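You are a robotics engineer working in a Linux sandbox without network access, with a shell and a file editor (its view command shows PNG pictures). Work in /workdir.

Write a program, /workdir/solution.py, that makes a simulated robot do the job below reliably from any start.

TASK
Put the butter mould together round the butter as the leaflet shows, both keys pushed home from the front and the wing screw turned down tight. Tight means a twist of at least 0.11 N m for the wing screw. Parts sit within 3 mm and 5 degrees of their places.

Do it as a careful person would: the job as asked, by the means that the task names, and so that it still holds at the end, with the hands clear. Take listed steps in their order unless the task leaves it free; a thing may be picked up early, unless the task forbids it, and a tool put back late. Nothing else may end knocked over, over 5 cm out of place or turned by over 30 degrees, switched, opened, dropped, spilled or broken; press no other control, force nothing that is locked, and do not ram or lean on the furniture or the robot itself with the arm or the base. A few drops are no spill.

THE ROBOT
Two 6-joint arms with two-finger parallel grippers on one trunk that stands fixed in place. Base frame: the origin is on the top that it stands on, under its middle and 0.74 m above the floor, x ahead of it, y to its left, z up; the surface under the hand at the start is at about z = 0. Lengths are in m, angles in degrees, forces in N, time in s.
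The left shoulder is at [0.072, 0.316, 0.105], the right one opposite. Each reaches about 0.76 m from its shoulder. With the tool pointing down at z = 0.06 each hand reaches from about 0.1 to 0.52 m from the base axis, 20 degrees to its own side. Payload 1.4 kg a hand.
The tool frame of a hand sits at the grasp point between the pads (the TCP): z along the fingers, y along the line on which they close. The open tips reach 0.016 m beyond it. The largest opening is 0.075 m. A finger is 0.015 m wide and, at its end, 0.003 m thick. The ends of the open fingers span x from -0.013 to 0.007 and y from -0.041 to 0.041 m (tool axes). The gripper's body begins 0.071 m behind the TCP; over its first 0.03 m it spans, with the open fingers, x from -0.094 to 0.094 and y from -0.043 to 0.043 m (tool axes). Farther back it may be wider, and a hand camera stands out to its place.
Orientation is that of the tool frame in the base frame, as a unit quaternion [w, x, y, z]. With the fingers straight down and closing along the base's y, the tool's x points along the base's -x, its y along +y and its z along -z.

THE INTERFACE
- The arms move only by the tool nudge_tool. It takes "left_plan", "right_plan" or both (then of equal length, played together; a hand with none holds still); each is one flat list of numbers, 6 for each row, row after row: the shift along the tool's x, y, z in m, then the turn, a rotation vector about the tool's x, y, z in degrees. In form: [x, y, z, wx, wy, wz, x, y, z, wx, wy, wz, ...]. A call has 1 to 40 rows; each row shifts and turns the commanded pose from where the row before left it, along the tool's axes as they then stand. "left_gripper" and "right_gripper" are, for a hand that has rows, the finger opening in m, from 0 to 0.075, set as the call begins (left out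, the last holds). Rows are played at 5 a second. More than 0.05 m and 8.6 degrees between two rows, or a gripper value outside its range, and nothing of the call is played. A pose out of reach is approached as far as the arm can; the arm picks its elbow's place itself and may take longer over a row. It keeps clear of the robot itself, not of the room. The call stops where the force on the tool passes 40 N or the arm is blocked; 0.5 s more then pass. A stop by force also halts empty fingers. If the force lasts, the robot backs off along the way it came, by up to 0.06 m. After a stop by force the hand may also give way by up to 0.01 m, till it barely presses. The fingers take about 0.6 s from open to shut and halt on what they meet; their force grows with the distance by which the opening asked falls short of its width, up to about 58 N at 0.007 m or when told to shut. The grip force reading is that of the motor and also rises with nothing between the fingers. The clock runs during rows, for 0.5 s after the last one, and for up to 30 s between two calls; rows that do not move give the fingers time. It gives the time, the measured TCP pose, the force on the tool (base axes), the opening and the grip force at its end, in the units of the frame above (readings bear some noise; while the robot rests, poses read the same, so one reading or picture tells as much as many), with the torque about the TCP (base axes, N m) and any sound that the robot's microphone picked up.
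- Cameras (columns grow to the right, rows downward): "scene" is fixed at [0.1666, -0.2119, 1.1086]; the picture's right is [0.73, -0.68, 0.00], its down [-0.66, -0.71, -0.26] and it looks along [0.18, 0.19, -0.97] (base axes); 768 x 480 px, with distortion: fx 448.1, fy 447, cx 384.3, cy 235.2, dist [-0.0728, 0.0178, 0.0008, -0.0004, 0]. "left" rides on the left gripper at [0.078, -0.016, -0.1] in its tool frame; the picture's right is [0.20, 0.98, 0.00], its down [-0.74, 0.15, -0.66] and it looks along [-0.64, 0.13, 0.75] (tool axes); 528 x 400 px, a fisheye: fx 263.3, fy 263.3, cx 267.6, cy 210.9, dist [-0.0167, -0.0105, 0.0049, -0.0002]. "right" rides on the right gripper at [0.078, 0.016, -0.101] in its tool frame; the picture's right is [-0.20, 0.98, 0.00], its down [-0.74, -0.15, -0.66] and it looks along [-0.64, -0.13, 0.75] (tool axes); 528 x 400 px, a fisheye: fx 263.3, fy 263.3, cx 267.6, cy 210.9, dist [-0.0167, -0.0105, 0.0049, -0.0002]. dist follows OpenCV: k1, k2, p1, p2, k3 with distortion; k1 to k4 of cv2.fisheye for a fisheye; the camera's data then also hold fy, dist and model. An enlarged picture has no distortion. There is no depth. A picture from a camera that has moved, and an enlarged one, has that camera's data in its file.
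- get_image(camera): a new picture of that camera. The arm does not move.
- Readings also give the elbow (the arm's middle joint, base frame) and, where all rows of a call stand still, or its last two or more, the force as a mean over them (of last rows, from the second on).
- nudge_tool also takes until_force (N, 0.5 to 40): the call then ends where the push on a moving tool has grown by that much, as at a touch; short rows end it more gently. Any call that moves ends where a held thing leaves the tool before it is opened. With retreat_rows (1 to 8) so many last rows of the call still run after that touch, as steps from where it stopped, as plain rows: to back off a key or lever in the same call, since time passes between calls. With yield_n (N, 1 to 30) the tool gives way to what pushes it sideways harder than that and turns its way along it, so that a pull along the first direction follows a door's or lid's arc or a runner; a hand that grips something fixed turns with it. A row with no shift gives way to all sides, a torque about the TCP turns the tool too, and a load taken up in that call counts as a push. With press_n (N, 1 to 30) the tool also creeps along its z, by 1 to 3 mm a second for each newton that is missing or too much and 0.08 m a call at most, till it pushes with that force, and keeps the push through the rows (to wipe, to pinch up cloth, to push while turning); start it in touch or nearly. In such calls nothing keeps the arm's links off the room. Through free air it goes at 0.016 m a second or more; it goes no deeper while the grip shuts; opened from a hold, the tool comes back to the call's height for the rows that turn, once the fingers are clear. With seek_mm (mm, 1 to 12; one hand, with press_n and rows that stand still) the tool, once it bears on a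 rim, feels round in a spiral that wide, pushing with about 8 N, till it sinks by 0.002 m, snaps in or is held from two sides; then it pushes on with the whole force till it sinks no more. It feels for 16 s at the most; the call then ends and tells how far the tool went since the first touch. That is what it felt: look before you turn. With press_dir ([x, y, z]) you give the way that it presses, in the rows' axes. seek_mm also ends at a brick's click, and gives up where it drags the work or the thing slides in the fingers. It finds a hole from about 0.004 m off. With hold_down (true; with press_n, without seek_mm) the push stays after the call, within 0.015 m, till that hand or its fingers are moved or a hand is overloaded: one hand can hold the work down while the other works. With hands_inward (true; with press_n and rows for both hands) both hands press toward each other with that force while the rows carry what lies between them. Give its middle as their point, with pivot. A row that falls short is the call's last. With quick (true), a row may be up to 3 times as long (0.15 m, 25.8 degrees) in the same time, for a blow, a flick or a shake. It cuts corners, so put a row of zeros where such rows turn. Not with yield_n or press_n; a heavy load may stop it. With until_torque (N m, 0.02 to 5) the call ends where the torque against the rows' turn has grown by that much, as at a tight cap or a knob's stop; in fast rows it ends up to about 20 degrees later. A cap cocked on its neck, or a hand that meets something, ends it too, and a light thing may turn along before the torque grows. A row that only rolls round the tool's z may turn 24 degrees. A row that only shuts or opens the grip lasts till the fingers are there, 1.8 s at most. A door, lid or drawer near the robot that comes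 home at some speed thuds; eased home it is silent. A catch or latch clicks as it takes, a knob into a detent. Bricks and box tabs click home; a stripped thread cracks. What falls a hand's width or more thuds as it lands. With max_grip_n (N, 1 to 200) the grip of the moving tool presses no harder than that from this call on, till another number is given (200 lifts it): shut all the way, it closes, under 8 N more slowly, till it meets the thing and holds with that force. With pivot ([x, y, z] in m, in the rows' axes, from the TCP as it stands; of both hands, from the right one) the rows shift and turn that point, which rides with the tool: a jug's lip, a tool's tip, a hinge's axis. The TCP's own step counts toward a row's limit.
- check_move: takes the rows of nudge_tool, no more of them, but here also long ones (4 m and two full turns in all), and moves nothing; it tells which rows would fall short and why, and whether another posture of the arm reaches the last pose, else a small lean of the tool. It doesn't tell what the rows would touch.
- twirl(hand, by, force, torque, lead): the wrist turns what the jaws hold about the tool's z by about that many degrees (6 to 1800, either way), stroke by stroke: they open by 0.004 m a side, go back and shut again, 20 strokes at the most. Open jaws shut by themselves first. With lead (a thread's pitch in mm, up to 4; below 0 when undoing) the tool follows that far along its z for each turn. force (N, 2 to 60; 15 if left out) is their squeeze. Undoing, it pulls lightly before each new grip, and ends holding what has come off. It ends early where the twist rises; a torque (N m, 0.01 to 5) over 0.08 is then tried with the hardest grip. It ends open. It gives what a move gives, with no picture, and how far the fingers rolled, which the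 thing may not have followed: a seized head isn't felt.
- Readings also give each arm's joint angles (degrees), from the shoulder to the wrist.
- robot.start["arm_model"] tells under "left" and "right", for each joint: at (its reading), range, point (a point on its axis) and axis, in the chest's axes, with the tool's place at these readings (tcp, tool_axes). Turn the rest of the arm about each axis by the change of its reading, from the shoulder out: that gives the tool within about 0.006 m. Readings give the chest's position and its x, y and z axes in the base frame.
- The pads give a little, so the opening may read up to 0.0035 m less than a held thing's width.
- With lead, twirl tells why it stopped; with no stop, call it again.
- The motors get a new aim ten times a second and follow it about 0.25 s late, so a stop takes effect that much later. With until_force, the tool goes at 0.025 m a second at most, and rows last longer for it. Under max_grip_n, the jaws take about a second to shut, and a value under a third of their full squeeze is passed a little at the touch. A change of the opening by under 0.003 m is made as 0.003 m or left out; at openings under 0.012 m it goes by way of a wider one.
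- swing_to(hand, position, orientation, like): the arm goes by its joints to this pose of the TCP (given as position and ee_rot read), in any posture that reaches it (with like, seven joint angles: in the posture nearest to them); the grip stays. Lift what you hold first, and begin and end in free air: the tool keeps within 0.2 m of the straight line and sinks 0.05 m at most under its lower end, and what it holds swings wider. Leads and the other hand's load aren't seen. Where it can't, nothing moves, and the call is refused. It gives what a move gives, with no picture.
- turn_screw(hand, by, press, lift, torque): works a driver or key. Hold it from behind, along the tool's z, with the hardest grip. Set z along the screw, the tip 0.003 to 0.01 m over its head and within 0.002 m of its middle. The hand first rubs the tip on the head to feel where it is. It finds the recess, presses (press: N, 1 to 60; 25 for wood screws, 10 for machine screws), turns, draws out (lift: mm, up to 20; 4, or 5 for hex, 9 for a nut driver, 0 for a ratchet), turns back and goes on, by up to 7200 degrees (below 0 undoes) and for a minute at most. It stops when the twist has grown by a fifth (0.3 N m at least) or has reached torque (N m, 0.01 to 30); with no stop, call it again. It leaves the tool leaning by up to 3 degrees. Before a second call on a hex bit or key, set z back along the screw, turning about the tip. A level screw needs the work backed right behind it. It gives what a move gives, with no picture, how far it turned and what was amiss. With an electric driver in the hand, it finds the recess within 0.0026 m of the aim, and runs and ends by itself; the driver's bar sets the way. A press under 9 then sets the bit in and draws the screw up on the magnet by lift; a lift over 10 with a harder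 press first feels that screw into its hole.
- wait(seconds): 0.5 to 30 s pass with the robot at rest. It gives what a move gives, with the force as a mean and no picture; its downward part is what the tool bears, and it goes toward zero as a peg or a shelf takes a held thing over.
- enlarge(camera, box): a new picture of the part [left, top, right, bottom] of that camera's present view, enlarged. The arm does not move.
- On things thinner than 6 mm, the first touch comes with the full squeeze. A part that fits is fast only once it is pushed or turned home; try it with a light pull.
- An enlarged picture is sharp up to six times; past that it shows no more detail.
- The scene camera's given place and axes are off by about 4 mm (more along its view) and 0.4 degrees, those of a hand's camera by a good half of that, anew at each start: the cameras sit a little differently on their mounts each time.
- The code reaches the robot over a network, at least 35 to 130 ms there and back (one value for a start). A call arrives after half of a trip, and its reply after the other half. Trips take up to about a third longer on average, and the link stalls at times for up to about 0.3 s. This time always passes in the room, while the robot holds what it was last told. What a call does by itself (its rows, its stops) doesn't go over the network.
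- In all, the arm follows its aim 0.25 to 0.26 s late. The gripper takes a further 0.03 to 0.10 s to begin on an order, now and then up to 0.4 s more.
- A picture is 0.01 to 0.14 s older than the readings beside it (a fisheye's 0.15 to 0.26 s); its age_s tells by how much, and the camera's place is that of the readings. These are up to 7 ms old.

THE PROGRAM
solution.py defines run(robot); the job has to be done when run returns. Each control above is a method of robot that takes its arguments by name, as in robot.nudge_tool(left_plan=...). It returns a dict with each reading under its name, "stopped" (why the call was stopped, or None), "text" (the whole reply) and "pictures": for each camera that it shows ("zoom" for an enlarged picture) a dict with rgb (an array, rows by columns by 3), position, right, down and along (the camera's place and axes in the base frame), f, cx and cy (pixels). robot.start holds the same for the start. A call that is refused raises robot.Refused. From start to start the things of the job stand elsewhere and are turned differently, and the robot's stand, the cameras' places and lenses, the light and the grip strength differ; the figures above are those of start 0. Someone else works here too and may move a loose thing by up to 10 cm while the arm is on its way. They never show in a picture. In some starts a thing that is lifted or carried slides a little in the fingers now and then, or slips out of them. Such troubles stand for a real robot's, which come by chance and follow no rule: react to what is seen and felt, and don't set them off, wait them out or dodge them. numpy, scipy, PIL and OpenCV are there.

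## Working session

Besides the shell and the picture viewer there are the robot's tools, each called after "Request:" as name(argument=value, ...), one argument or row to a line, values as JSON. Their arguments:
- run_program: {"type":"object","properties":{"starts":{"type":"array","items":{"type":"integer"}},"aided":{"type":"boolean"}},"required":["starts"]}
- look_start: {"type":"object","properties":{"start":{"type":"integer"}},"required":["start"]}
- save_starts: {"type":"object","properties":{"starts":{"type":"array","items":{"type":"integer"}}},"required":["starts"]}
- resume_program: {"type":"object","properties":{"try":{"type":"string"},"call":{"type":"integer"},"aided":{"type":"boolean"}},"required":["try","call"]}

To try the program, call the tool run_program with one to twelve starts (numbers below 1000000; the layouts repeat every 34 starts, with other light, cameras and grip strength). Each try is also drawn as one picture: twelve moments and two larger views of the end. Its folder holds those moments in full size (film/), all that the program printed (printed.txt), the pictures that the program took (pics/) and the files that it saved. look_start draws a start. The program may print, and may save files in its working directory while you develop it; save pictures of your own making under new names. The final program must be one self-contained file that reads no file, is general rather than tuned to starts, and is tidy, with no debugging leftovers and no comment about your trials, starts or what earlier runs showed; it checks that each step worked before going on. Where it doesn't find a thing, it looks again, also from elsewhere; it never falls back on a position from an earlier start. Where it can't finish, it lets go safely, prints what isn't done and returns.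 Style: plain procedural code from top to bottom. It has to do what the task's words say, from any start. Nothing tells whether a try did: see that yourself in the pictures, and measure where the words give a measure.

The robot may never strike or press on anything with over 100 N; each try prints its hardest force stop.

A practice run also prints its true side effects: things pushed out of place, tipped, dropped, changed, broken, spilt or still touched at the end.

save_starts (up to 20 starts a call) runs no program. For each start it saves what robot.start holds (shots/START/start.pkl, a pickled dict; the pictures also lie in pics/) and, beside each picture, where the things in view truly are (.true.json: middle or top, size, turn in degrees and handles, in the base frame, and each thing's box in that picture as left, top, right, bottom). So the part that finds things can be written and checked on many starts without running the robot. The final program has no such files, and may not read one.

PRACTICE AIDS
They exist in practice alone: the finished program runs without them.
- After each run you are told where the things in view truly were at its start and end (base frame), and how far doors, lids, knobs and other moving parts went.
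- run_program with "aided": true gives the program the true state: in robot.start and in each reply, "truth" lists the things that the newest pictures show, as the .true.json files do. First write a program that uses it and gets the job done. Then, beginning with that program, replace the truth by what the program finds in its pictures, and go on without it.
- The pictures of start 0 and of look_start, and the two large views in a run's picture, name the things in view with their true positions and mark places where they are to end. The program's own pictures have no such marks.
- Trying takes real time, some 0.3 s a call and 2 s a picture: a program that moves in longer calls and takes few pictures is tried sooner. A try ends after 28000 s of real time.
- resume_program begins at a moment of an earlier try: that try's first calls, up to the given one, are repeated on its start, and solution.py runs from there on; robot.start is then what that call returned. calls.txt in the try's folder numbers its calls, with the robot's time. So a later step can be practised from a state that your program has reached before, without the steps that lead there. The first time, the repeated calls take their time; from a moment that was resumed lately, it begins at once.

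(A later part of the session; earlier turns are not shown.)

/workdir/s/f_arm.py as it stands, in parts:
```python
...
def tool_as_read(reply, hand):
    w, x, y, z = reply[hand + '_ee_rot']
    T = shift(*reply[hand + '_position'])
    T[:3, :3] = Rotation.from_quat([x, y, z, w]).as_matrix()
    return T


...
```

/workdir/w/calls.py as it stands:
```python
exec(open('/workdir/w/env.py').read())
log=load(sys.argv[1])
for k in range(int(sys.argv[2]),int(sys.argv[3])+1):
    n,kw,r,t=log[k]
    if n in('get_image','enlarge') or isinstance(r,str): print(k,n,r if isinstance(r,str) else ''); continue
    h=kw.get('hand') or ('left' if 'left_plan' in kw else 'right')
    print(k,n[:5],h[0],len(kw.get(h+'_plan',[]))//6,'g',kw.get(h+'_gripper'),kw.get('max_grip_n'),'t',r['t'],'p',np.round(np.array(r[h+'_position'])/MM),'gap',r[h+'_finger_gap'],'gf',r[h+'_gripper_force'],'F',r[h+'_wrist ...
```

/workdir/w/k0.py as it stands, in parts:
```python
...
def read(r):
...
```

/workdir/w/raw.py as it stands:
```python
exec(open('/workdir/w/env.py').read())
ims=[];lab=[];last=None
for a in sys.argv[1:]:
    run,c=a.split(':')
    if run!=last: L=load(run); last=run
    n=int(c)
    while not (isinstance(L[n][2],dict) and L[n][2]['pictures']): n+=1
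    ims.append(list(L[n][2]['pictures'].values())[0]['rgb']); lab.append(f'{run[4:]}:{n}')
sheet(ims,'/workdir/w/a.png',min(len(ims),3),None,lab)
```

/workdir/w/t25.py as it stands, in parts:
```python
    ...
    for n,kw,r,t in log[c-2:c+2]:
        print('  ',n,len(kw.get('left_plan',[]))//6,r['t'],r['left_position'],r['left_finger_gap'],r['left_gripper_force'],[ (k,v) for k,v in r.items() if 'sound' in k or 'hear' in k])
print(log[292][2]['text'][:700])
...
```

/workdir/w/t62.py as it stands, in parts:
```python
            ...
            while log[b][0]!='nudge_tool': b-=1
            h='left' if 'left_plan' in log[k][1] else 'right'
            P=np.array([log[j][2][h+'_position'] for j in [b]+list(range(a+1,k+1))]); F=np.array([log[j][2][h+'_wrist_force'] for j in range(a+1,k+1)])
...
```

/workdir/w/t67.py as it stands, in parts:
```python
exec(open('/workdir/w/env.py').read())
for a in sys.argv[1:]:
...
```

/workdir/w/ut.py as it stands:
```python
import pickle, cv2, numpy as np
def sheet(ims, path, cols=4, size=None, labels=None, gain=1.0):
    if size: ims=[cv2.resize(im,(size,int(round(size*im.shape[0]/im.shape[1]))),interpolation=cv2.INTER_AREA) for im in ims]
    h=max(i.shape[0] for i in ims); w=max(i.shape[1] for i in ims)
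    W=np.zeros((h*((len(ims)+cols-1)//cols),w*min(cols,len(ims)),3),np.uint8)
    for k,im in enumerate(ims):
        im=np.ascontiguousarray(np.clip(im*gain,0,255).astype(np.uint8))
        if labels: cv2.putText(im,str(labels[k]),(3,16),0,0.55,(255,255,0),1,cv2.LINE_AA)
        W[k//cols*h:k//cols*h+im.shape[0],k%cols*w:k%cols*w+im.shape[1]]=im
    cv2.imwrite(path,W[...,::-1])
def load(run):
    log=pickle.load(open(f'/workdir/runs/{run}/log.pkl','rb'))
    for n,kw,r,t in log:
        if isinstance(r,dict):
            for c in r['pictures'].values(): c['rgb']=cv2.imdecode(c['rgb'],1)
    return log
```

Request:
run_program(
  starts=[53,55,52,57,69,70,71,72,73,74,75,77],
)

```text
start 53: the program ran to its end; ended at 1537 s after 1057 calls; force stops 0; side effects: none; picture: runs/045_start53/film.png
truly, at the start (base frame, m): mould base middle [0.461, 0.206, 0.078], turned 5.0 degrees; pattern block middle [0.495, -0.071, 0.006], turned -85.0 degrees; block of butter middle [0.415, -0.13, 0.021], turned 90.0 degrees; pressing block middle [0.479, -0.233, 0.017], turned 171.0 degrees; long side middle [0.4, 0.443, 0.037], turned -115.0 degrees; end board middle [0.328, 0.477, 0.033], turned -115.0 degrees; wooden key middle [0.369, -0.219, 0.009], turned 121.0 degrees; long side middle [0.436, 0.426, 0.037], turned -115.0 degrees; end board middle [0.364, 0.46, 0.033], turned -115.0 degrees; wooden key middle [0.25, -0.235, 0.009], turned -178.0 degrees; bridge bar middle [0.177, 0.006, 0.008], turned 53.0 degrees; wing screw middle [0.474, 0.409, 0.032], turned -115.0 degrees; drying block middle [0.401, 0.443, 0.01], turned -115.0 degrees; butter slab middle [0.406, -0.081, 0.003], turned -93.0 degrees; leaflet middle [0.709, -0.11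, 0.133], turned -85.0 degrees
truly, at the end (base frame, m): mould base middle [0.297, 0.18, 0.078], turned -73.0 degrees; block of butter middle [0.297, 0.181, 0.06], turned -74.0 degrees; pressing block middle [0.298, 0.179, 0.093], turned -73.0 degrees; end board middle [0.313, 0.128, 0.06], turned -163.0 degrees; wooden key middle [0.268, 0.276, 0.142], turned -74.0 degrees; long side middle [0.267, 0.171, 0.056], turned 107.0 degrees; end board middle [0.282, 0.233, 0.06], turned -164.0 degrees; wooden key middle [0.324, 0.084, 0.142], turned -74.0 degrees; bridge bar middle [0.297, 0.181, 0.125], turned 106.0 degrees; wing screw middle [0.297, 0.181, 0.138], turned -103.0 degrees; drying block middle [0.401, 0.443, 0.01], turned -115.0 degrees; butter slab middle [0.406, -0.081, 0.003], turned -93.0 degrees
calls 1058 real s 2871 cpu 121

start 55: the program ran to its end; ended at 1094 s after 468 calls; force stops 0; side effects: none; picture: runs/045_start55/film.png
truly, at the start (base frame, m): mould base middle [0.425, 0.203, 0.078], turned 179.0 degrees; pattern block middle [0.19, 0.315, 0.006], turned -120.0 degrees; block of butter middle [0.405, 0.015, 0.021], turned -90.0 degrees; pressing block middle [0.532, 0.065, 0.017], turned -144.0 degrees; long side middle [0.352, 0.549, 0.037], turned -107.0 degrees; end board middle [0.275, 0.573, 0.033], turned -107.0 degrees; wooden key middle [0.306, 0.046, 0.009], turned 80.0 degrees; long side middle [0.39, 0.537, 0.037], turned -107.0 degrees; end board middle [0.314, 0.561, 0.033], turned -107.0 degrees; wooden key middle [0.336, -0.151, 0.009], turned 103.0 degrees; bridge bar middle [0.561, 0.374, 0.008], turned 178.0 degrees; wing screw middle [0.43, 0.524, 0.032], turned -107.0 degrees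; drying block middle [0.353, 0.548, 0.01], turned -107.0 degrees; butter slab middle [0.405, 0.015, 0.003], turned -90.0 degrees; leaflet middle [0.716, -0.063, 0.133], turned -89.0 degrees
truly, at the end (base frame, m): mould base middle [0.425, 0.203, 0.078], turned 179.0 degrees; pattern block middle [0.19, 0.315, 0.006], turned -120.0 degrees; block of butter middle [0.405, 0.015, 0.021], turned -90.0 degrees; pressing block middle [0.532, 0.065, 0.017], turned -144.0 degrees; long side middle [0.352, 0.549, 0.037], turned -107.0 degrees; end board middle [0.275, 0.573, 0.033], turned -107.0 degrees; wooden key middle [0.306, 0.046, 0.009], turned 80.0 degrees; long side middle [0.39, 0.537, 0.037], turned -107.0 degrees; end board middle [0.314, 0.561, 0.033], turned -107.0 degrees; wooden key middle [0.336, -0.151, 0.009], turned 103.0 degrees; bridge bar middle [0.561, 0.374, 0.008], turned 178.0 degrees; wing screw middle [0.43, 0.524, 0.032], turned -107.0 degrees; drying block middle [0.353, 0.548, 0.01], turned -107.0 degrees
Stopped because the screw cannot be found. Not done: pattern block, butter, back side, front side, first end board, second end board, pressing block, bridge bar, first key, second key, wing screw, tightening the wing screw.
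calls 469 real s 1231 cpu 78

start 52: the program ran to its end; ended at 2776 s after 1875 calls; force stops 0; side effects: none; picture: runs/045_start52/film.png
truly, at the start (base frame, m): mould base middle [0.497, 0.334, 0.078], turned -2.0 degrees; pattern block middle [0.214, 0.036, 0.006], turned 109.0 degrees; block of butter middle [0.377, 0.047, 0.021], turned -80.0 degrees; pressing block middle [0.405, -0.109, 0.017], turned -173.0 degrees; long side middle [0.292, 0.525, 0.037], turned -87.0 degrees; end board middle [0.212, 0.521, 0.033], turned -87.0 degrees; wooden key middle [0.255, -0.058, 0.009], turned -96.0 degrees; long side middle [0.332, 0.526, 0.037], turned -87.0 degrees; end board middle [0.252, 0.523, 0.033], turned -87.0 degrees; wooden key middle [0.289, -0.211, 0.009], turned 54.0 degrees; bridge bar middle [0.204, 0.261, 0.008], turned 118.0 degrees; wing screw middle [0.405, 0.195, 0.013], turned 47.0 degrees; butter slab middle [0.377, 0.047, 0.003], turned -80.0 degrees; leaflet middle [0.585, -0.083, 0.133], turned -94.0 degrees; drying block middle [0.293, 0.525, 0.01], turned -87.0 degrees
truly, at the end (base frame, m): mould base middle [0.342, 0.26, 0.078], turned 27.0 degrees; pressing block middle [0.342, 0.259, 0.093], turned -153.0 degrees; long side middle [0.327, 0.288, 0.056], turned -153.0 degrees; end board middle [0.391, 0.284, 0.06], turned 117.0 degrees; wooden key middle [0.435, 0.298, 0.142], turned 27.0 degrees; long side middle [0.356, 0.231, 0.056], turned -153.0 degrees; end board middle [0.293, 0.234, 0.06], turned 117.0 degrees; wooden key middle [0.254, 0.215, 0.142], turned 26.0 degrees; bridge bar middle [0.342, 0.261, 0.125], turned -153.0 degrees; wing screw middle [0.342, 0.261, 0.138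], turned 26.0 degrees; drying block middle [0.293, 0.525, 0.01], turned -87.0 degrees; butter slab middle [0.377, 0.047, 0.003], turned -80.0 degrees
calls 1876 real s 4425 cpu 203

start 57: the program ran to its end; ended at 959 s after 468 calls; force stops 0; side effects: none; picture: runs/045_start57/film.png
truly, at the start (base frame, m): mould base middle [0.426, -0.151, 0.078], turned 89.0 degrees; pattern block middle [0.099, -0.449, 0.006], turned -149.0 degrees; block of butter middle [0.333, -0.378, 0.021], turned -88.0 degrees; pressing block middle [0.458, -0.493, 0.017], turned -5.0 degrees; long side middle [0.362, 0.12, 0.037], turned -83.0 degrees; end board middle [0.282, 0.11, 0.033], turned -83.0 degrees; wooden key middle [0.231, -0.484, 0.009], turned -64.0 degrees; long side middle [0.401, 0.125, 0.037], turned -83.0 degrees; end board middle [0.322, 0.115, 0.033], turned -83.0 degrees; wooden key middle [0.29, -0.561, 0.009], turned -64.0 degrees; bridge bar middle [0.218, -0.133, 0.008], turned -136.0 degrees; wing screw middle [0.443, 0.13, 0.032], turned -83.0 degrees; butter slab middle [0.333, -0.378, 0.003], turned -88.0 degrees; drying block middle [0.363, 0.12, 0.01], turned -83.0 degrees; leaflet middle [0.658, -0.345, 0.133], turned -81.0 degrees
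truly, at the end (base frame, m): mould base middle [0.426, -0.151, 0.078], turned 89.0 degrees; pattern block middle [0.206, -0.068, 0.006], turned 148.0 degrees; block of butter middle [0.333, -0.378, 0.021], turned -88.0 degrees; pressing block middle [0.458, -0.493, 0.017], turned -5.0 degrees; long side middle [0.362, 0.12, 0.037], turned -83.0 degrees; end board middle [0.282, 0.11, 0.033], turned -83.0 degrees; wooden key middle [0.231, -0.484, 0.009], turned -64.0 degrees; long side middle [0.401, 0.125, 0.037], turned -83.0 degrees; end board middle [0.322, 0.115, 0.033], turned -83.0 degrees; wooden key middle [0.29, -0.561, 0.009], turned -64.0 degrees; bridge bar middle [0.338, 0.35, 0.008], turned -180.0 degrees; wing screw middle [0.443, 0.13, 0.032], turned -83.0 degrees; butter slab middle [0.333, -0.378, 0.003], turned -88.0 degrees; drying block middle [0.363, 0.12, 0.01], turned -83.0 degrees
Stopped because the pattern is not where it was. Not done: pattern block, butter, back side, front side, first end board, second end board, pressing block, bridge bar, first key, second key, wing screw, tightening the wing screw.
calls 469 real s 1631 cpu 162

start 69: the program ran to its end; ended at 1866 s after 1156 calls; force stops 0; side effects: none; picture: runs/045_start69/film.png
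truly, at the start (base frame, m): mould base middle [0.418, 0.166, 0.078], turned -81.0 degrees; pattern block middle [0.217, -0.008, 0.006], turned 123.0 degrees; block of butter middle [0.484, -0.076, 0.021], turned -95.0 degrees; pressing block middle [0.401, -0.253, 0.017], turned 21.0 degrees; long side middle [0.395, 0.463, 0.037], turned -93.0 degrees; end board middle [0.316, 0.467, 0.033], turned -93.0 degrees; wooden key middle [0.275, -0.137, 0.009], turned -126.0 degrees; long side middle [0.435, 0.46, 0.037], turned -93.0 degrees; end board middle [0.355, 0.465, 0.033], turned -93.0 degrees; wooden key middle [0.276, -0.322, 0.009], turned 69.0 degrees; bridge bar middle [0.578, 0.242, 0.008], turned 77.0 degrees; wing screw middle [0.477, 0.458, 0.032], turned -93.0 degrees; drying block middle [0.397, 0.463, 0.01], turned -93.0 degrees; butter slab middle [0.484, -0.076, 0.003], turned -95.0 degrees; leaflet middle [0.67, -0.143, 0.133], turned -90.0 degrees
truly, at the end (base frame, m): mould base middle [0.224, 0.083, 0.078], turned -101.0 degrees; pressing block middle [0.224, 0.083, 0.093], turned 79.0 degrees; long side middle [0.256, 0.076, 0.056], turned 79.0 degrees; end board middle [0.213, 0.028, 0.06], turned 169.0 degrees; wooden key middle [0.243, 0.18, 0.142], turned -102.0 degrees; long side middle [0.193, 0.089, 0.056], turned 79.0 degrees; end board middle [0.234, 0.137, 0.06], turned 169.0 degrees; wooden key middle [0.203, -0.015, 0.142], turned -102.0 degrees; bridge bar middle [0.224, 0.082, 0.125], turned -102.0 degrees; wing screw middle [0.224, 0.082, 0.138], turned 134.0 degrees; drying block middle [0.396, 0.462, 0.01], turned -93.0 degrees
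calls 1157 real s 3170 cpu 231

start 70: the program ran to its end; ended at 1468 s after 1012 calls; force stops 0; side effects: none; picture: runs/045_start70/film.png
truly, at the start (base frame, m): mould base middle [0.439, 0.104, 0.078], turned -88.0 degrees; pattern block middle [0.189, -0.073, 0.006], turned -22.0 degrees; block of butter middle [0.434, -0.198, 0.021], turned -115.0 degrees; pressing block middle [0.596, 0.067, 0.017], turned 26.0 degrees; long side middle [0.418, 0.413, 0.037], turned -70.0 degrees; end board middle [0.343, 0.385, 0.033], turned -70.0 degrees; wooden key middle [0.287, -0.247, 0.009], turned -102.0 degrees; long side middle [0.455, 0.427, 0.037], turned -70.0 degrees; end board middle [0.38, 0.399, 0.033], turned -70.0 degrees; wooden key middle [0.358, -0.39, 0.009], turned 43.0 degrees; bridge bar middle [0.182, 0.174, 0.008], turned -80.0 degrees; wing screw middle [0.495, 0.441, 0.032], turned -70.0 degrees; drying block middle [0.419, 0.413, 0.01], turned -70.0 degrees; butter slab middle [0.446, -0.156, 0.003], turned -103.0 degrees; leaflet middle [0.661, -0.263, 0.133], turned -82.0 degrees
truly, at the end (base frame, m): mould base middle [0.279, 0.095, 0.078], turned 172.0 degrees; pressing block middle [0.278, 0.095, 0.093], turned -8.0 degrees; long side middle [0.274, 0.063, 0.056], turned 172.0 degrees; end board middle [0.223, 0.102, 0.06], turned 82.0 degrees; wooden key middle [0.379, 0.083, 0.142], turned 172.0 degrees; long side middle [0.283, 0.127, 0.056], turned 172.0 degrees; end board middle [0.333, 0.087, 0.06], turned 82.0 degrees; wooden key middle [0.18, 0.111, 0.142], turned 171.0 degrees; bridge bar middle [0.279, 0.095, 0.125], turned -8.0 degrees; wing screw middle [0.279, 0.095, 0.138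], turned -128.0 degrees; drying block middle [0.419, 0.413, 0.01], turned -70.0 degrees; butter slab middle [0.446, -0.156, 0.003], turned -103.0 degrees
calls 1013 real s 2831 cpu 124

start 71: the program ran to its end; ended at 1134 s after 967 calls; force stops 0; side effects: none; picture: runs/045_start71/film.png
truly, at the start (base frame, m): mould base middle [0.427, 0.103, 0.078], turned -163.0 degrees; pattern block middle [0.514, -0.143, 0.006], turned -89.0 degrees; block of butter middle [0.339, -0.143, 0.021], turned 94.0 degrees; pressing block middle [0.441, -0.317, 0.017], turned 161.0 degrees; long side middle [0.452, 0.367, 0.037], turned -84.0 degrees; end board middle [0.372, 0.359, 0.033], turned -84.0 degrees; wooden key middle [0.182, -0.159, 0.009], turned -92.0 degrees; long side middle [0.491, 0.371, 0.037], turned -84.0 degrees; end board middle [0.412, 0.363, 0.033], turned -84.0 degrees; wooden key middle [0.318, -0.362, 0.009], turned 80.0 degrees; bridge bar middle [0.137, 0.028, 0.008], turned -69.0 degrees; wing screw middle [0.533, 0.376, 0.032], turned -84.0 degrees; drying block middle [0.453, 0.367, 0.01], turned -84.0 degrees; butter slab middle [0.348, -0.097, 0.003], turned -88.0 degrees; leaflet middle [0.697, -0.275, 0.133], turned -91.0 degrees
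truly, at the end (base frame, m): mould base middle [0.306, 0.1, 0.078], turned 177.0 degrees; pressing block middle [0.307, 0.099, 0.093], turned -3.0 degrees; long side middle [0.305, 0.068, 0.056], turned 177.0 degrees; end board middle [0.251, 0.103, 0.06], turned 88.0 degrees; wooden key middle [0.407, 0.096, 0.142], turned 177.0 degrees; long side middle [0.307, 0.132, 0.056], turned 177.0 degrees; end board middle [0.361, 0.097, 0.06], turned 88.0 degrees; wooden key middle [0.207, 0.107, 0.142], turned 176.0 degrees; bridge bar middle [0.307, 0.1, 0.125], turned -3.0 degrees; wing screw middle [0.307, 0.1, 0.138], turned -123.0 degrees; drying block middle [0.453, 0.367, 0.01], turned -84.0 degrees; butter slab middle [0.348, -0.097, 0.003], turned -88.0 degrees
calls 968 real s 2177 cpu 109

start 72: the program ran to its end; ended at 1537 s after 1001 calls; force stops 0; side effects: none; picture: runs/045_start72/film.png
truly, at the start (base frame, m): mould base middle [0.408, 0.111, 0.078], turned -89.0 degrees; pattern block middle [0.409, -0.298, 0.006], turned 123.0 degrees; block of butter middle [0.289, -0.146, 0.021], turned -89.0 degrees; pressing block middle [0.567, 0.2, 0.017], turned -175.0 degrees; long side middle [0.43, 0.405, 0.037], turned -116.0 degrees; end board middle [0.358, 0.44, 0.033], turned -116.0 degrees; wooden key middle [0.264, -0.263, 0.009], turned -66.0 degrees; long side middle [0.465, 0.387, 0.037], turned -116.0 degrees; end board middle [0.394, 0.422, 0.033], turned -116.0 degrees; wooden key middle [0.383, -0.414, 0.009], turned -148.0 degrees; bridge bar middle [0.19, 0.061, 0.008], turned -44.0 degrees; wing screw middle [0.503, 0.368, 0.032], turned -116.0 degrees; drying block middle [0.431, 0.404, 0.01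], turned -116.0 degrees; butter slab middle [0.289, -0.146, 0.003], turned -89.0 degrees; leaflet middle [0.644, -0.295, 0.133], turned -79.0 degrees
truly, at the end (base frame, m): mould base middle [0.302, 0.134, 0.078], turned -44.0 degrees; pressing block middle [0.302, 0.132, 0.093], turned 136.0 degrees; end board middle [0.342, 0.095, 0.06], turned 46.0 degrees; wooden key middle [0.231, 0.203, 0.142], turned -44.0 degrees; long side middle [0.28, 0.111, 0.056], turned 136.0 degrees; end board middle [0.263, 0.172, 0.06], turned 46.0 degrees; wooden key middle [0.373, 0.063, 0.142], turned -44.0 degrees; bridge bar middle [0.302, 0.134, 0.125], turned -45.0 degrees; wing screw middle [0.302, 0.134, 0.138], turned -135.0 degrees; drying block middle [0.431, 0.404, 0.01], turned -116.0 degrees; butter slab middle [0.289, -0.146, 0.003], turned -89.0 degrees; leaflet middle [0.644, -0.295, 0.133], turned -79.0 degrees
calls 1002 real s 2893 cpu 112

start 73: the program did not end by itself; ended at 103 s after 66 calls; force stops 0; side effects: none; picture: runs/045_start73/film.png
truly, at the start (base frame, m): mould base middle [0.406, 0.105, 0.078], turned -103.0 degrees; pattern block middle [0.224, -0.123, 0.006], turned 151.0 degrees; block of butter middle [0.356, -0.157, 0.021], turned 72.0 degrees; pressing block middle [0.482, -0.185, 0.017], turned -122.0 degrees; long side middle [0.314, 0.375, 0.037], turned -76.0 degrees; end board middle [0.237, 0.355, 0.033], turned -76.0 degrees; wooden key middle [0.207, -0.224, 0.009], turned -75.0 degrees; long side middle [0.353, 0.385, 0.037], turned -76.0 degrees; end board middle [0.276, 0.365, 0.033], turned -76.0 degrees; wooden key middle [0.294, -0.278, 0.009], turned 13.0 degrees; bridge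 bar middle [0.196, 0.12, 0.008], turned -114.0 degrees; wing screw middle [0.572, 0.3, 0.027], turned -91.0 degrees; drying block middle [0.316, 0.375, 0.01], turned -76.0 degrees; butter slab middle [0.34, -0.145, 0.003], turned -89.0 degrees; leaflet middle [0.668, -0.204, 0.133], turned -87.0 degrees
truly, at the end (base frame, m): mould base middle [0.31, 0.15, 0.078], turned -115.0 degrees; pattern block middle [0.224, -0.123, 0.006], turned 151.0 degrees; block of butter middle [0.356, -0.157, 0.021], turned 72.0 degrees; pressing block middle [0.482, -0.185, 0.017], turned -122.0 degrees; long side middle [0.315, 0.387, 0.037], turned -78.0 degrees; end board middle [0.237, 0.37, 0.033], turned -78.0 degrees; wooden key middle [0.207, -0.224, 0.009], turned -75.0 degrees; long side middle [0.354, 0.395, 0.037], turned -78.0 degrees; end board middle [0.276, 0.378, 0.033], turned -78.0 degrees; wooden key middle [0.294, -0.278, 0.009], turned 13.0 degrees; bridge bar middle [0.191, 0.123, 0.008], turned -115.0 degrees; wing screw middle [0.572, 0.3, 0.027], turned -91.0 degrees; drying block middle [0.317, 0.387, 0.01], turned -78.0 degrees; butter slab middle [0.34, -0.145, 0.003], turned -89.0 degrees

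start 74: the program ran to its end; ended at 923 s after 379 calls; force stops 0; side effects: mould butter broken; picture: runs/045_start74/film.png
truly, at the start (base frame, m): mould base middle [0.425, 0.244, 0.078], turned 92.0 degrees; pattern block middle [0.149, 0.122, 0.006], turned 91.0 degrees; block of butter middle [0.33, 0.02, 0.021], turned -95.0 degrees; pressing block middle [0.429, -0.121, 0.017], turned 167.0 degrees; long side middle [0.388, 0.552, 0.037], turned -69.0 degrees; end board middle [0.313, 0.523, 0.033], turned -69.0 degrees; wooden key middle [0.187, -0.004, 0.009], turned 162.0 degrees; long side middle [0.425, 0.566, 0.037], turned -69.0 degrees; end board middle [0.35, 0.537, 0.033], turned -69.0 degrees; wooden key middle [0.221, -0.161, 0.009], turned -154.0 degrees; bridge bar middle [0.238, 0.247, 0.008], turned -97.0 degrees; wing screw middle [0.464, 0.58, 0.032], turned -69.0 degrees; drying block middle [0.389, 0.552, 0.01], turned -69.0 degrees; leaflet middle [0.631, -0.056, 0.133], turned -92.0 degrees; butter slab middle [0.33, 0.02, 0.003], turned -95.0 degrees
truly, at the end (base frame, m): mould base middle [0.386, 0.274, 0.078], turned 105.0 degrees; pattern block middle [0.387, 0.274, 0.038], turned -74.0 degrees; block of butter middle [0.33, 0.02, 0.021], turned -95.0 degrees; pressing block middle [0.429, -0.121, 0.017], turned 167.0 degrees; long side middle [0.388, 0.552, 0.037], turned -69.0 degrees; end board middle [0.313, 0.523, 0.033], turned -69.0 degrees; wooden key middle [0.187, -0.004, 0.009], turned 162.0 degrees; long side middle [0.425, 0.566, 0.037], turned -69.0 degrees; end board middle [0.35, 0.537, 0.033], turned -69.0 degrees; wooden key middle [0.221, -0.161, 0.009], turned -154.0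 degrees; bridge bar middle [0.196, 0.375, 0.008], turned -91.0 degrees; wing screw middle [0.464, 0.58, 0.032], turned -69.0 degrees; drying block middle [0.389, 0.552, 0.01], turned -69.0 degrees; butter slab middle [0.329, 0.02, 0.003], turned -95.0 degrees
Stopped because no hand can take the butter to a free spot. Not done: butter, back side, front side, first end board, second end board, pressing block, bridge bar, first key, second key, wing screw, tightening the wing screw.
calls 380 real s 1217 cpu 150

start 75: the program ran to its end; ended at 1921 s after 1292 calls; force stops 0; side effects: none; picture: runs/045_start75/film.png
truly, at the start (base frame, m): mould base middle [0.388, 0.151, 0.078], turned 90.0 degrees; pattern block middle [0.389, -0.073, 0.006], turned -134.0 degrees; block of butter middle [0.482, -0.06, 0.021], turned -97.0 degrees; pressing block middle [0.452, -0.23, 0.017], turned 105.0 degrees; long side middle [0.45, 0.434, 0.037], turned -92.0 degrees; end board middle [0.37, 0.437, 0.033], turned -92.0 degrees; wooden key middle [0.281, -0.076, 0.009], turned -84.0 degrees; long side middle [0.49, 0.432, 0.037], turned -92.0 degrees; end board middle [0.41, 0.435, 0.033], turned -92.0 degrees; wooden key middle [0.392, -0.367, 0.009], turned 130.0 degrees; bridge bar middle [0.176, 0.122, 0.008], turned -109.0 degrees; wing screw middle [0.532, 0.431, 0.032], turned -92.0 degrees; drying block middle [0.451, 0.434, 0.01], turned -92.0 degrees; butter slab middle [0.482, -0.06, 0.003], turned -97.0 degrees; leaflet middle [0.681, -0.088, 0.133], turned -97.0 degrees
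truly, at the end (base frame, m): mould base middle [0.234, 0.132, 0.078], turned 92.0 degrees; block of butter middle [0.233, 0.133, 0.06], turned -88.0 degrees; pressing block middle [0.235, 0.133, 0.093], turned 92.0 degrees; long side middle [0.202, 0.131, 0.056], turned 92.0 degrees; end board middle [0.232, 0.187, 0.06], turned -178.0 degrees; wooden key middle [0.232, 0.233, 0.142], turned 91.0 degrees; end board middle [0.236, 0.077, 0.06], turned -178.0 degrees; wooden key middle [0.238, 0.033, 0.142], turned 92.0 degrees; bridge bar middle [0.234, 0.133, 0.125], turned -88.0 degrees; wing screw middle [0.234, 0.133, 0.138], turned -142.0 degrees; drying block middle [0.452, 0.434, 0.01], turned -93.0 degrees
calls 1293 real s 3359 cpu 185

start 77: the program ran to its end; ended at 1611 s after 1064 calls; force stops 0; side effects: none; picture: runs/045_start77/film.png
truly, at the start (base frame, m): mould base middle [0.443, 0.208, 0.078], turned -87.0 degrees; pattern block middle [0.203, -0.14, 0.006], turned 110.0 degrees; block of butter middle [0.428, -0.056, 0.021], turned 175.0 degrees; pressing block middle [0.411, -0.209, 0.017], turned 86.0 degrees; long side middle [0.383, 0.472, 0.037], turned -99.0 degrees; end board middle [0.304, 0.484, 0.033], turned -99.0 degrees; wooden key middle [0.287, -0.1, 0.009], turned -165.0 degrees; long side middle [0.423, 0.466, 0.037], turned -99.0 degrees; end board middle [0.344, 0.478, 0.033], turned -99.0 degrees; wooden key middle [0.323, -0.181, 0.009], turned -116.0 degrees; bridge bar middle [0.286, 0.143, 0.008], turned -77.0 degrees; wing screw middle [0.464, 0.459, 0.032], turned -99.0 degrees; drying block middle [0.385, 0.471, 0.01], turned -99.0 degrees; butter slab middle [0.408, -0.027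, 0.003], turned -99.0 degrees; leaflet middle [0.647, 0.006, 0.133], turned -94.0 degrees
truly, at the end (base frame, m): mould base middle [0.344, 0.213, 0.078], turned -85.0 degrees; block of butter middle [0.344, 0.21, 0.06], turned 95.0 degrees; pressing block middle [0.345, 0.212, 0.093], turned 95.0 degrees; end board middle [0.35, 0.158, 0.06], turned -175.0 degrees; wooden key middle [0.352, 0.112, 0.142], turned -85.0 degrees; long side middle [0.313, 0.21, 0.056], turned 95.0 degrees; end board middle [0.34, 0.268, 0.06], turned -175.0 degrees; wooden key middle [0.335, 0.312, 0.142], turned -84.0 degrees; bridge bar middle [0.344, 0.212, 0.125], turned 95.0 degrees; wing screw middle [0.344, 0.212, 0.138], turned -115.0 degrees; drying block middle [0.384, 0.471, 0.01], turned -99.0 degrees
calls 1065 real s 2927 cpu 116
```

```bash
cd /workdir; cp -r s s_045; for s in 55 73; do echo == $s; cut -c1-900 runs/045_start$s/trace.txt | head -24; cat runs/045_start$s/printed.txt; done; ls runs/045_start73; tail -5 runs/045_start73/calls.txt | cut -c1-400
```

```text
== 55
   7 mount [-1.92  0.08  2.27  0.06 -0.04 -0.11]
  12 mount [ 0.73  0.79 -1.93 -0.   -0.08  0.05]
  38 survey leaflet(714.0,-60.0,0.0,-91.0)0.00 key(333.2,-142.2,0.0,98.9)0.78 key(307.5,59.0,0.0,76.3)0.79 [ 0.88 -1.02 -1.13 -0.56  4.86 27.  ] [ 0.38  0.15  0.06 -0.3   0.   -0.21]
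  38 search base
  73   found None 9
  73 TROUBLE find_missing the base cannot be found
  73 STEP recover
  73 search base
 105   found ('(437.1,218.6,0.0,-4.5)', np.float64(0.84)) 8
 105 lettering -0.048
 105 search full rack
 150   found None 11
 150 TROUBLE find_missing the rack cannot be found
 150 STEP recover+
 150 search full rack
 168   found ('(359.1,555.5,0.0,-109.2)', np.float64(0.83)) 4
 168 search pattern
 182   found ('(189.5,325.8,0.0,-121.7)', np.float64(0.85)) 4
 182 search butter
 208   found ('(404.8,20.9,5.0,88.5)', np.float64(0.81)) 6
 208 search press
 247   found None 9
 247 TROUBLE find_missing the press cannot be found
 247 STEP recover++
Stopped because the screw cannot be found. Not done: pattern block, butter, back side, front side, first end board, second end board, pressing block, bridge bar, first key, second key, wing screw, tightening the wing screw.
calls 469 real s 1231 cpu 78
== 73
   7 mount [ 2.5  -0.43  1.29 -0.07 -0.1  -0.08]
  12 mount [-1.89  1.31  1.46 -0.06  0.05  0.08]
  38 lettering -0.168
  38 survey leaflet(674.0,-195.0,0.0,-87.0)0.00 base(403.5,106.1,0.0,-102.4)0.85 rack(309.4,375.3,0.0,-75.0)0.84 bar(192.6,118.6,0.0,66.4)0.83 butter(356.5,-156.9,5.0,72.5)0.74 pattern(224.0,-123.8,0.0,-28.7)0.89 press(482.8,-182.8,0.0,58.6)0.80 end(230.8,354.3,5.0,-75.0)0.00 end(269.4,364.6,5.0,-75.0)0.00 side(308.1,375.0,5.0,-75.0)0.00 side(346.8,385.3,5.0,-75.0)0.00 slab(340.5,-144.5,0.0,-87.9)0.92 screw(566.2,303.0,0.0,-92.8)0.83 key(207.2,-224.6,0.0,-75.5)0.85 key(295.6,-278.6,0.0,10.6)0.81 [ 1.   -0.37 -0.19  1.53  1.26 -2.51] [ 0.76 -0.47 -0.47 -0.27  0.61 -1.9 ]
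  38 STEP pattern block
  38 pick right bar (192.6,118.6,0.0,66.4) grip [ 0.  0. 18.] tilt -8 lean 0  up [0. 0. 1.]
  42   look r bar m0.92/401 w0.93 shift [-2.3  4.1 -8.7]
  43 STOPPED stopped in row 8 (right hand): the arm was blocked (hand on something outside); the commanded pose is now the measured one
  44 TROUBLE play the right arm stopped: stopped in row 8 (right hand): the arm was blocked (hand on something outside); the commanded pose is now the measured one
  44 STEP recover
  46 STEP pattern block+
  46 pick right bar (192.0,121.3,0.0,68.0) grip [ 0.  0. 18.] tilt -16 lean 0  up [0. 0. 1.]
  50   look r bar m0.80/351 w0.82 shift [-4.3  1.1 -7.7]
  53   look r bar m0.83/381 w0.84 shift [-0.   1.2  0.9]
  56   look r bar m0.83/376 w0.85 shift [-0.1  0.8  0.6]
  59   look r bar m0.84/382 w0.85 shift [0.2 0.5 0.8]
  62   look r bar m0.84/388 w0.86 shift [0.2 0.5 0.7]
  64 TROUBLE shut the right fingers shut to 0 mm on a thing of 54 mm
  64 STEP recover+
  66 STEP pattern block++
calls.txt
film
film.png
pics
printed.txt
solution.py
trace.txt
62 95.6 s enlarge
63 97.0 s nudge_tool
64 98.4 s nudge_tool
65 99.4 s nudge_tool
66 102.6 s nudge_tool
```

```bash
cd /workdir; sed -n '/STEP butter/,$p' runs/045_start74/trace.txt | cut -c1-170 | head -70
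```

```text
 152 STEP butter
 152 pick left butter (329.9,25.2,5.0,-93.8) grip [-13.   0.  31.] tilt -3 lean 0  up [0. 0. 1.]
 156   look l butter m0.86/255 w0.81 shift [-2.3 -1.4  0.5]
 159   look l butter m0.87/280 w0.84 shift [-1.2  0.  -0.5]
 162 STOPPED stopped in row 1 (left hand): the held thing left the tool; the commanded pose is now the measured one
 163 TROUBLE play the left arm stopped: stopped in row 1 (left hand): the held thing left the tool; the commanded pose is now the measured one
 163 STEP recover
 165 STEP butter+
 165 pick left butter (329.5,25.4,5.0,-94.5) grip [-13.   0.  31.] tilt -3 lean 0  up [0. 0. 1.]
 169   look l butter m0.71/246 w0.59 shift [-5.7  0.6 17.9]
 172   look l butter m0.72/287 w0.64 shift [-1.1  0.3 -7.2]
 175   look l butter m0.72/276 w0.63 shift [-0.8  0.4  1.5]
 178   look l butter m0.72/281 w0.63 shift [-0.2  0.7 -0.5]
 181   look l butter m0.72/277 w0.62 shift [-0.4  0.8  0.6]
 184   gap 47.4 0.3
 188   look l | load m0.14/233 slip [-10.5   0.1  -3.5] [ 0.   2.6 -0. ]
 188 TROUBLE pick the butter is not in the fingers as it was taken
 188 STEP recover+
 191 found_at_home False
 205   fallen_near butter [331.  33.  25.] 0.13 (331.3,24.8,-0.4,-94.2) [0.01 0.03 1.  ] m0.68/182 gain 0.44
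 221   fallen_near butter [331.  25.  16.] 0.07 None
 221 search butter
 274   found None 13
 274 TROUBLE refind the butter cannot be found
 274 STEP recover++
 274 found_at_home False
 291   fallen_near butter [331.  33.  25.] 0.13 None
 291 search butter
 345   found None 13
 345 TROUBLE refind the butter cannot be found
 345 STEP recover+++
 345 found_at_home False
 361   fallen_near butter [331.  33.  25.] 0.13 (332.0,24.0,-0.5,-94.2) [0.01 0.04 1.  ] m0.70/178 gain 0.35
 377   fallen_near butter [331.  24.  16.] 0.07 (355.0,22.9,10.3,-94.0) [0.   1.   0.01] m0.69/299 gain 0.33
 377   settled (355.0,22.9,30.4,-94.0) [0. 1. 0.] False
 377 STEP butter++
 377 TROUBLE fetch no hand can take the butter to a free spot
 377 STEP recover++++
 377 STEP butter+++
 377 TROUBLE fetch no hand can take the butter to a free spot
 377 STEP recover+++++
 377 STEP butter++++
 377 TROUBLE fetch no hand can take the butter to a free spot
 377 STEP recover++++++
 377 STEP butter+++++
 377 TROUBLE fetch no hand can take the butter to a free spot
 377 STEP recover+++++++
```

```bash
cd /workdir; python3 w/calls.py 045_start74 157 166 | cut -c1-200; python3 w/raw.py 045_start74:158 045_start74:168 045_start74:171; for s in 53 52 69 70 71 72 75 77; do python3 - <<E
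import pickle
L=pickle.load(open('runs/045_start$s/log.pkl','rb'))
for k,(n,kw,r,t) in enumerate(L):
    for h in ('left','right'):
        if kw.get(h+'_gripper') and abs(kw[h+'_gripper']-0.0472)<1e-5: print($s,k,[(round(x[2][h+'_finger_gap']*1e3,1),x[2][h+'_gripper_force'],round(x[2]['t'],1)) for x in L[k-2:k+3] if isinstance(x[2],dict) and h+'_finger_gap' in x[2]],r['stopped'])
E
done
```

```text
157 nudge l 8 g None None t 275.4 p [331.  23.  57.] gap 0.0722 gf 0.0 F [-0.8, 1.8, 1.1] 
158 get_image 
159 enlarge 
160 nudge l 4 g None None t 277.8 p [330.  22.  34.] gap 0.0722 gf 0.1 F [-0.6, -1.0, 2.0] 
161 nudge l 1 g 0.054000000000000006 None t 279.1 p [330.  22.  34.] gap 0.0542 gf 0.1 F [-0.7, -0.1, 2.2] 
162 nudge l 1 g 0.047200000000000006 None t 280.8 p [330.  21.  34.] gap 0.0474 gf 0.0 F [-0.1, 0.7, -0.5] stopped in row 1 (left hand)=the held thing left the tool; the commanded pose is now the meas
163 swing l 0 g None None t 281.7 p [330.  21.  34.] gap 0.0474 gf 0.1 F [0.2, -0.3, 0.1] 
164 nudge l 1 g 0.059399999999999994 None t 282.9 p [330.  22.  34.] gap 0.0594 gf 0.0 F [-0.3, -0.2, 0.0] 
165 nudge l 14 g None None t 286.5 p [330.  21. 200.] gap 0.0594 gf 0.0 F [4.5, -3.4, 3.4] 
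166 swing l 0 g None None t 287.5 p [330.  21. 200.] gap 0.0594 gf 0.0 F [2.2, -1.5, 0.3] 
53 186 [(72.2, 0.0, 313.8), (54.2, 0.0, 315.2), (48.0, 4.7, 316.3), (48.0, 4.3, 317.9), (48.0, 4.4, 319.3)] None
53 212 [(71.9, 0.0, 358.7), (53.9, 0.1, 360.0), (47.7, 5.4, 361.2), (47.7, 4.6, 362.9), (47.7, 4.8, 364.7)] None
52 249 [(72.2, 0.1, 438.6), (54.3, 0.0, 439.8), (46.8, 8.4, 441.6), (46.8, 8.5, 442.6), (58.8, 0.0, 443.8)] stopped in row 1 (left hand): the held thing left the tool; the commanded pose is now the measured one
52 268 [(71.7, 0.1, 462.8), (53.8, 0.1, 464.0), (47.6, 5.4, 465.1), (47.6, 4.8, 466.7), (47.6, 4.7, 468.1)] None
69 216 [(72.2, 0.0, 423.6), (54.3, 0.1, 424.8), (47.9, 4.0, 426.1), (47.9, 4.2, 427.7), (47.9, 4.4, 429.1)] None
70 154 [(72.2, 0.0, 273.5), (54.3, 0.0, 274.6), (48.3, 5.1, 275.6), (47.9, 4.6, 277.2), (47.9, 4.4, 278.6)] None
71 134 [(72.2, 0.0, 182.7), (54.2, 0.2, 183.6), (47.9, 4.1, 184.4), (47.9, 4.0, 185.8), (47.9, 4.7, 186.9)] None
72 156 [(72.3, 0.1, 279.6), (54.5, 0.0, 280.9), (47.5, 6.4, 282.3), (47.5, 5.7, 284.0), (47.5, 5.6, 285.4)] None
72 190 [(74.6, 0.0, 332.2), (53.5, 0.2, 333.5), (47.5, 5.4, 334.6), (47.5, 5.3, 336.5), (47.5, 5.4, 337.9)] None
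75 241 [(71.9, 0.0, 475.6), (53.8, 0.0, 476.7), (47.9, 4.7, 477.9), (47.9, 4.8, 479.4), (47.9, 4.8, 480.8)] None
75 272 [(72.3, 0.1, 528.2), (54.1, 0.0, 529.5), (47.9, 4.3, 530.6), (47.9, 4.6, 532.3), (47.9, 4.2, 534.0)] None
77 168 [(72.4, 0.0, 305.9), (54.4, 0.0, 307.2), (47.9, 4.3, 308.4), (47.9, 3.9, 310.2), (47.9, 4.2, 311.7)] None
77 198 [(72.0, 0.0, 362.3), (54.0, 0.1, 363.6), (47.5, 4.9, 364.9), (47.5, 4.1, 366.7), (47.5, 4.6, 368.2)] None
```

View /workdir/w/a.png

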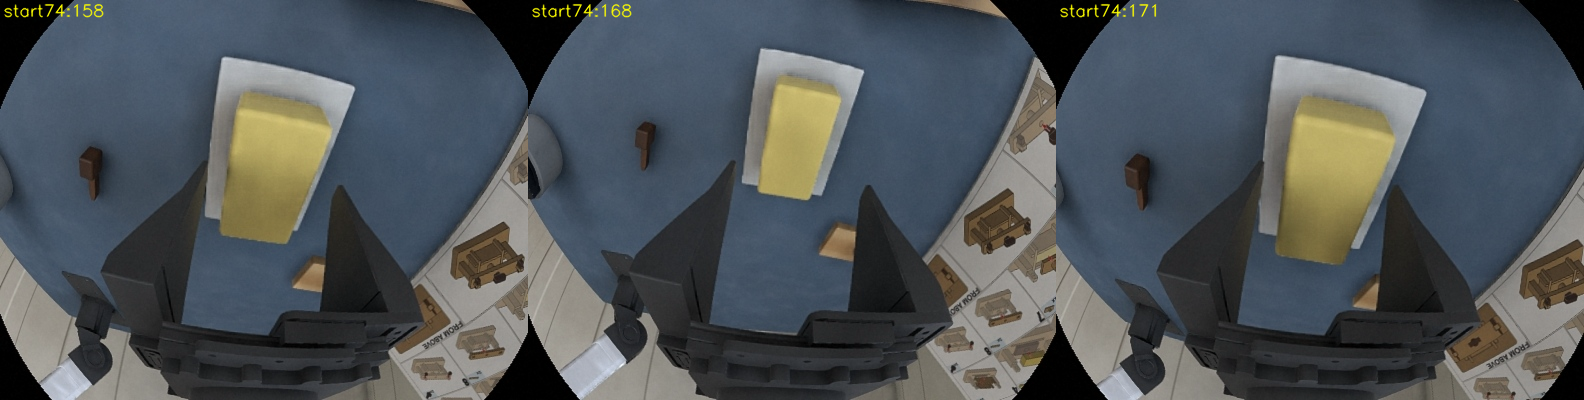

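```bash
cd /workdir; cat > w/t60.py <<'E'
exec(open('/workdir/w/env.py').read())
import glob,os
for d in sorted(glob.glob('runs/0[34]*_start*')):
    run=os.path.basename(d)
    if not os.path.exists(d+'/log.pkl') or run<'036': continue
    try: log=pickle.load(open(d+'/log.pkl','rb'))
    except Exception as e: continue
    picks=[(int(l.split()[0]),l[l.index('grip'):l.index('lean')]) for l in open(d+'/trace.txt') if ' pick ' in l and 'butter' in l]
    R=[(k,n,kw,r) for k,(n,kw,r,t) in enumerate(log) if isinstance(r,dict) and 'left_finger_gap' in r and n not in('get_image','enlarge')]
    for i,(k,n,kw,r) in enumerate(R):
        h='left' if 'left_plan' in kw else 'right'
        if n=='nudge_tool' and 0.047<kw.get(h+'_gripper',0)<0.0476:
            T=tool_as_read(r,h); p=[g for c,g in picks if c<k]
            print(run[1:3],run[9:],k,h[0],p[-1][5:] if p else '',' '.join(f"| {R[j][3]['t']-R[j-1][3]['t']:.1f}s {R[j][3][h+'_finger_gap']*1000:.1f}/{R[j][3][h+'_gripper_force']:.1f}" for j in range(i,min(i+3,len(R)))),'STOP' if r['stopped'] else '')
E
python3 w/t60.py
```

```text
36 11 118 l [ 0.  0. 23.] tilt -16  | 2.0s 47.6/9.1 | 0.8s 47.2/7.1 | 1.5s 47.2/6.9 
36 11 150 l [13.  0. 31.] tilt -3  | 2.0s 47.2/8.4 | 0.8s 47.2/7.5 | 1.5s 47.2/7.4 
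36 12 143 r [ 0.  0. 23.] tilt 16  | 2.0s 47.6/10.7 | 0.7s 47.2/7.6 | 1.4s 47.2/8.4 
36 12 168 l [-13.   0.  31.] tilt -3  | 1.9s 48.0/10.8 | 0.8s 47.2/7.3 | 1.4s 47.2/7.3 
36 14 172 l [ 0.  0. 23.] tilt -25  | 2.2s 48.0/4.2 | 0.8s 48.0/3.6 | 1.4s 48.0/4.3 
36 14 195 l [13.  0. 31.] tilt -3  | 2.4s 47.8/4.6 | 0.8s 47.8/4.7 | 1.4s 47.8/4.3 
36 15 173 l [ 0.  0. 23.] tilt -35  | 2.1s 48.7/2.7 | 1.3s 46.6/8.9 | 2.0s 47.4/4.1 
36 15 202 l [-13.   0.  31.] tilt -3  | 2.2s 47.9/2.8 | 0.9s 47.9/3.2 | 2.0s 47.0/4.5 
36 17 115 l [-13.   0.  31.] tilt -3  | 2.0s 47.5/8.4 | 0.8s 47.2/7.4 | 1.5s 47.2/7.1 
36 18 201 l [-13.   0.  31.] tilt -3  | 2.1s 48.0/4.0 | 0.8s 48.0/4.5 | 1.3s 48.0/4.0 
36 21 134 l [13.  0. 31.] tilt -3  | 2.2s 47.0/7.6 | 0.8s 47.0/7.3 | 1.5s 47.0/7.1 Traceback (most recent call last):
  File "/workdir/w/t60.py", line 8, in <module>
    picks=[(int(l.split()[0]),l[l.index('grip'):l.index('lean')]) for l in open(d+'/trace.txt') if ' pick ' in l and 'butter' in l]
                                ~~~~~~~^^^^^^^^
ValueError: substring not found
```

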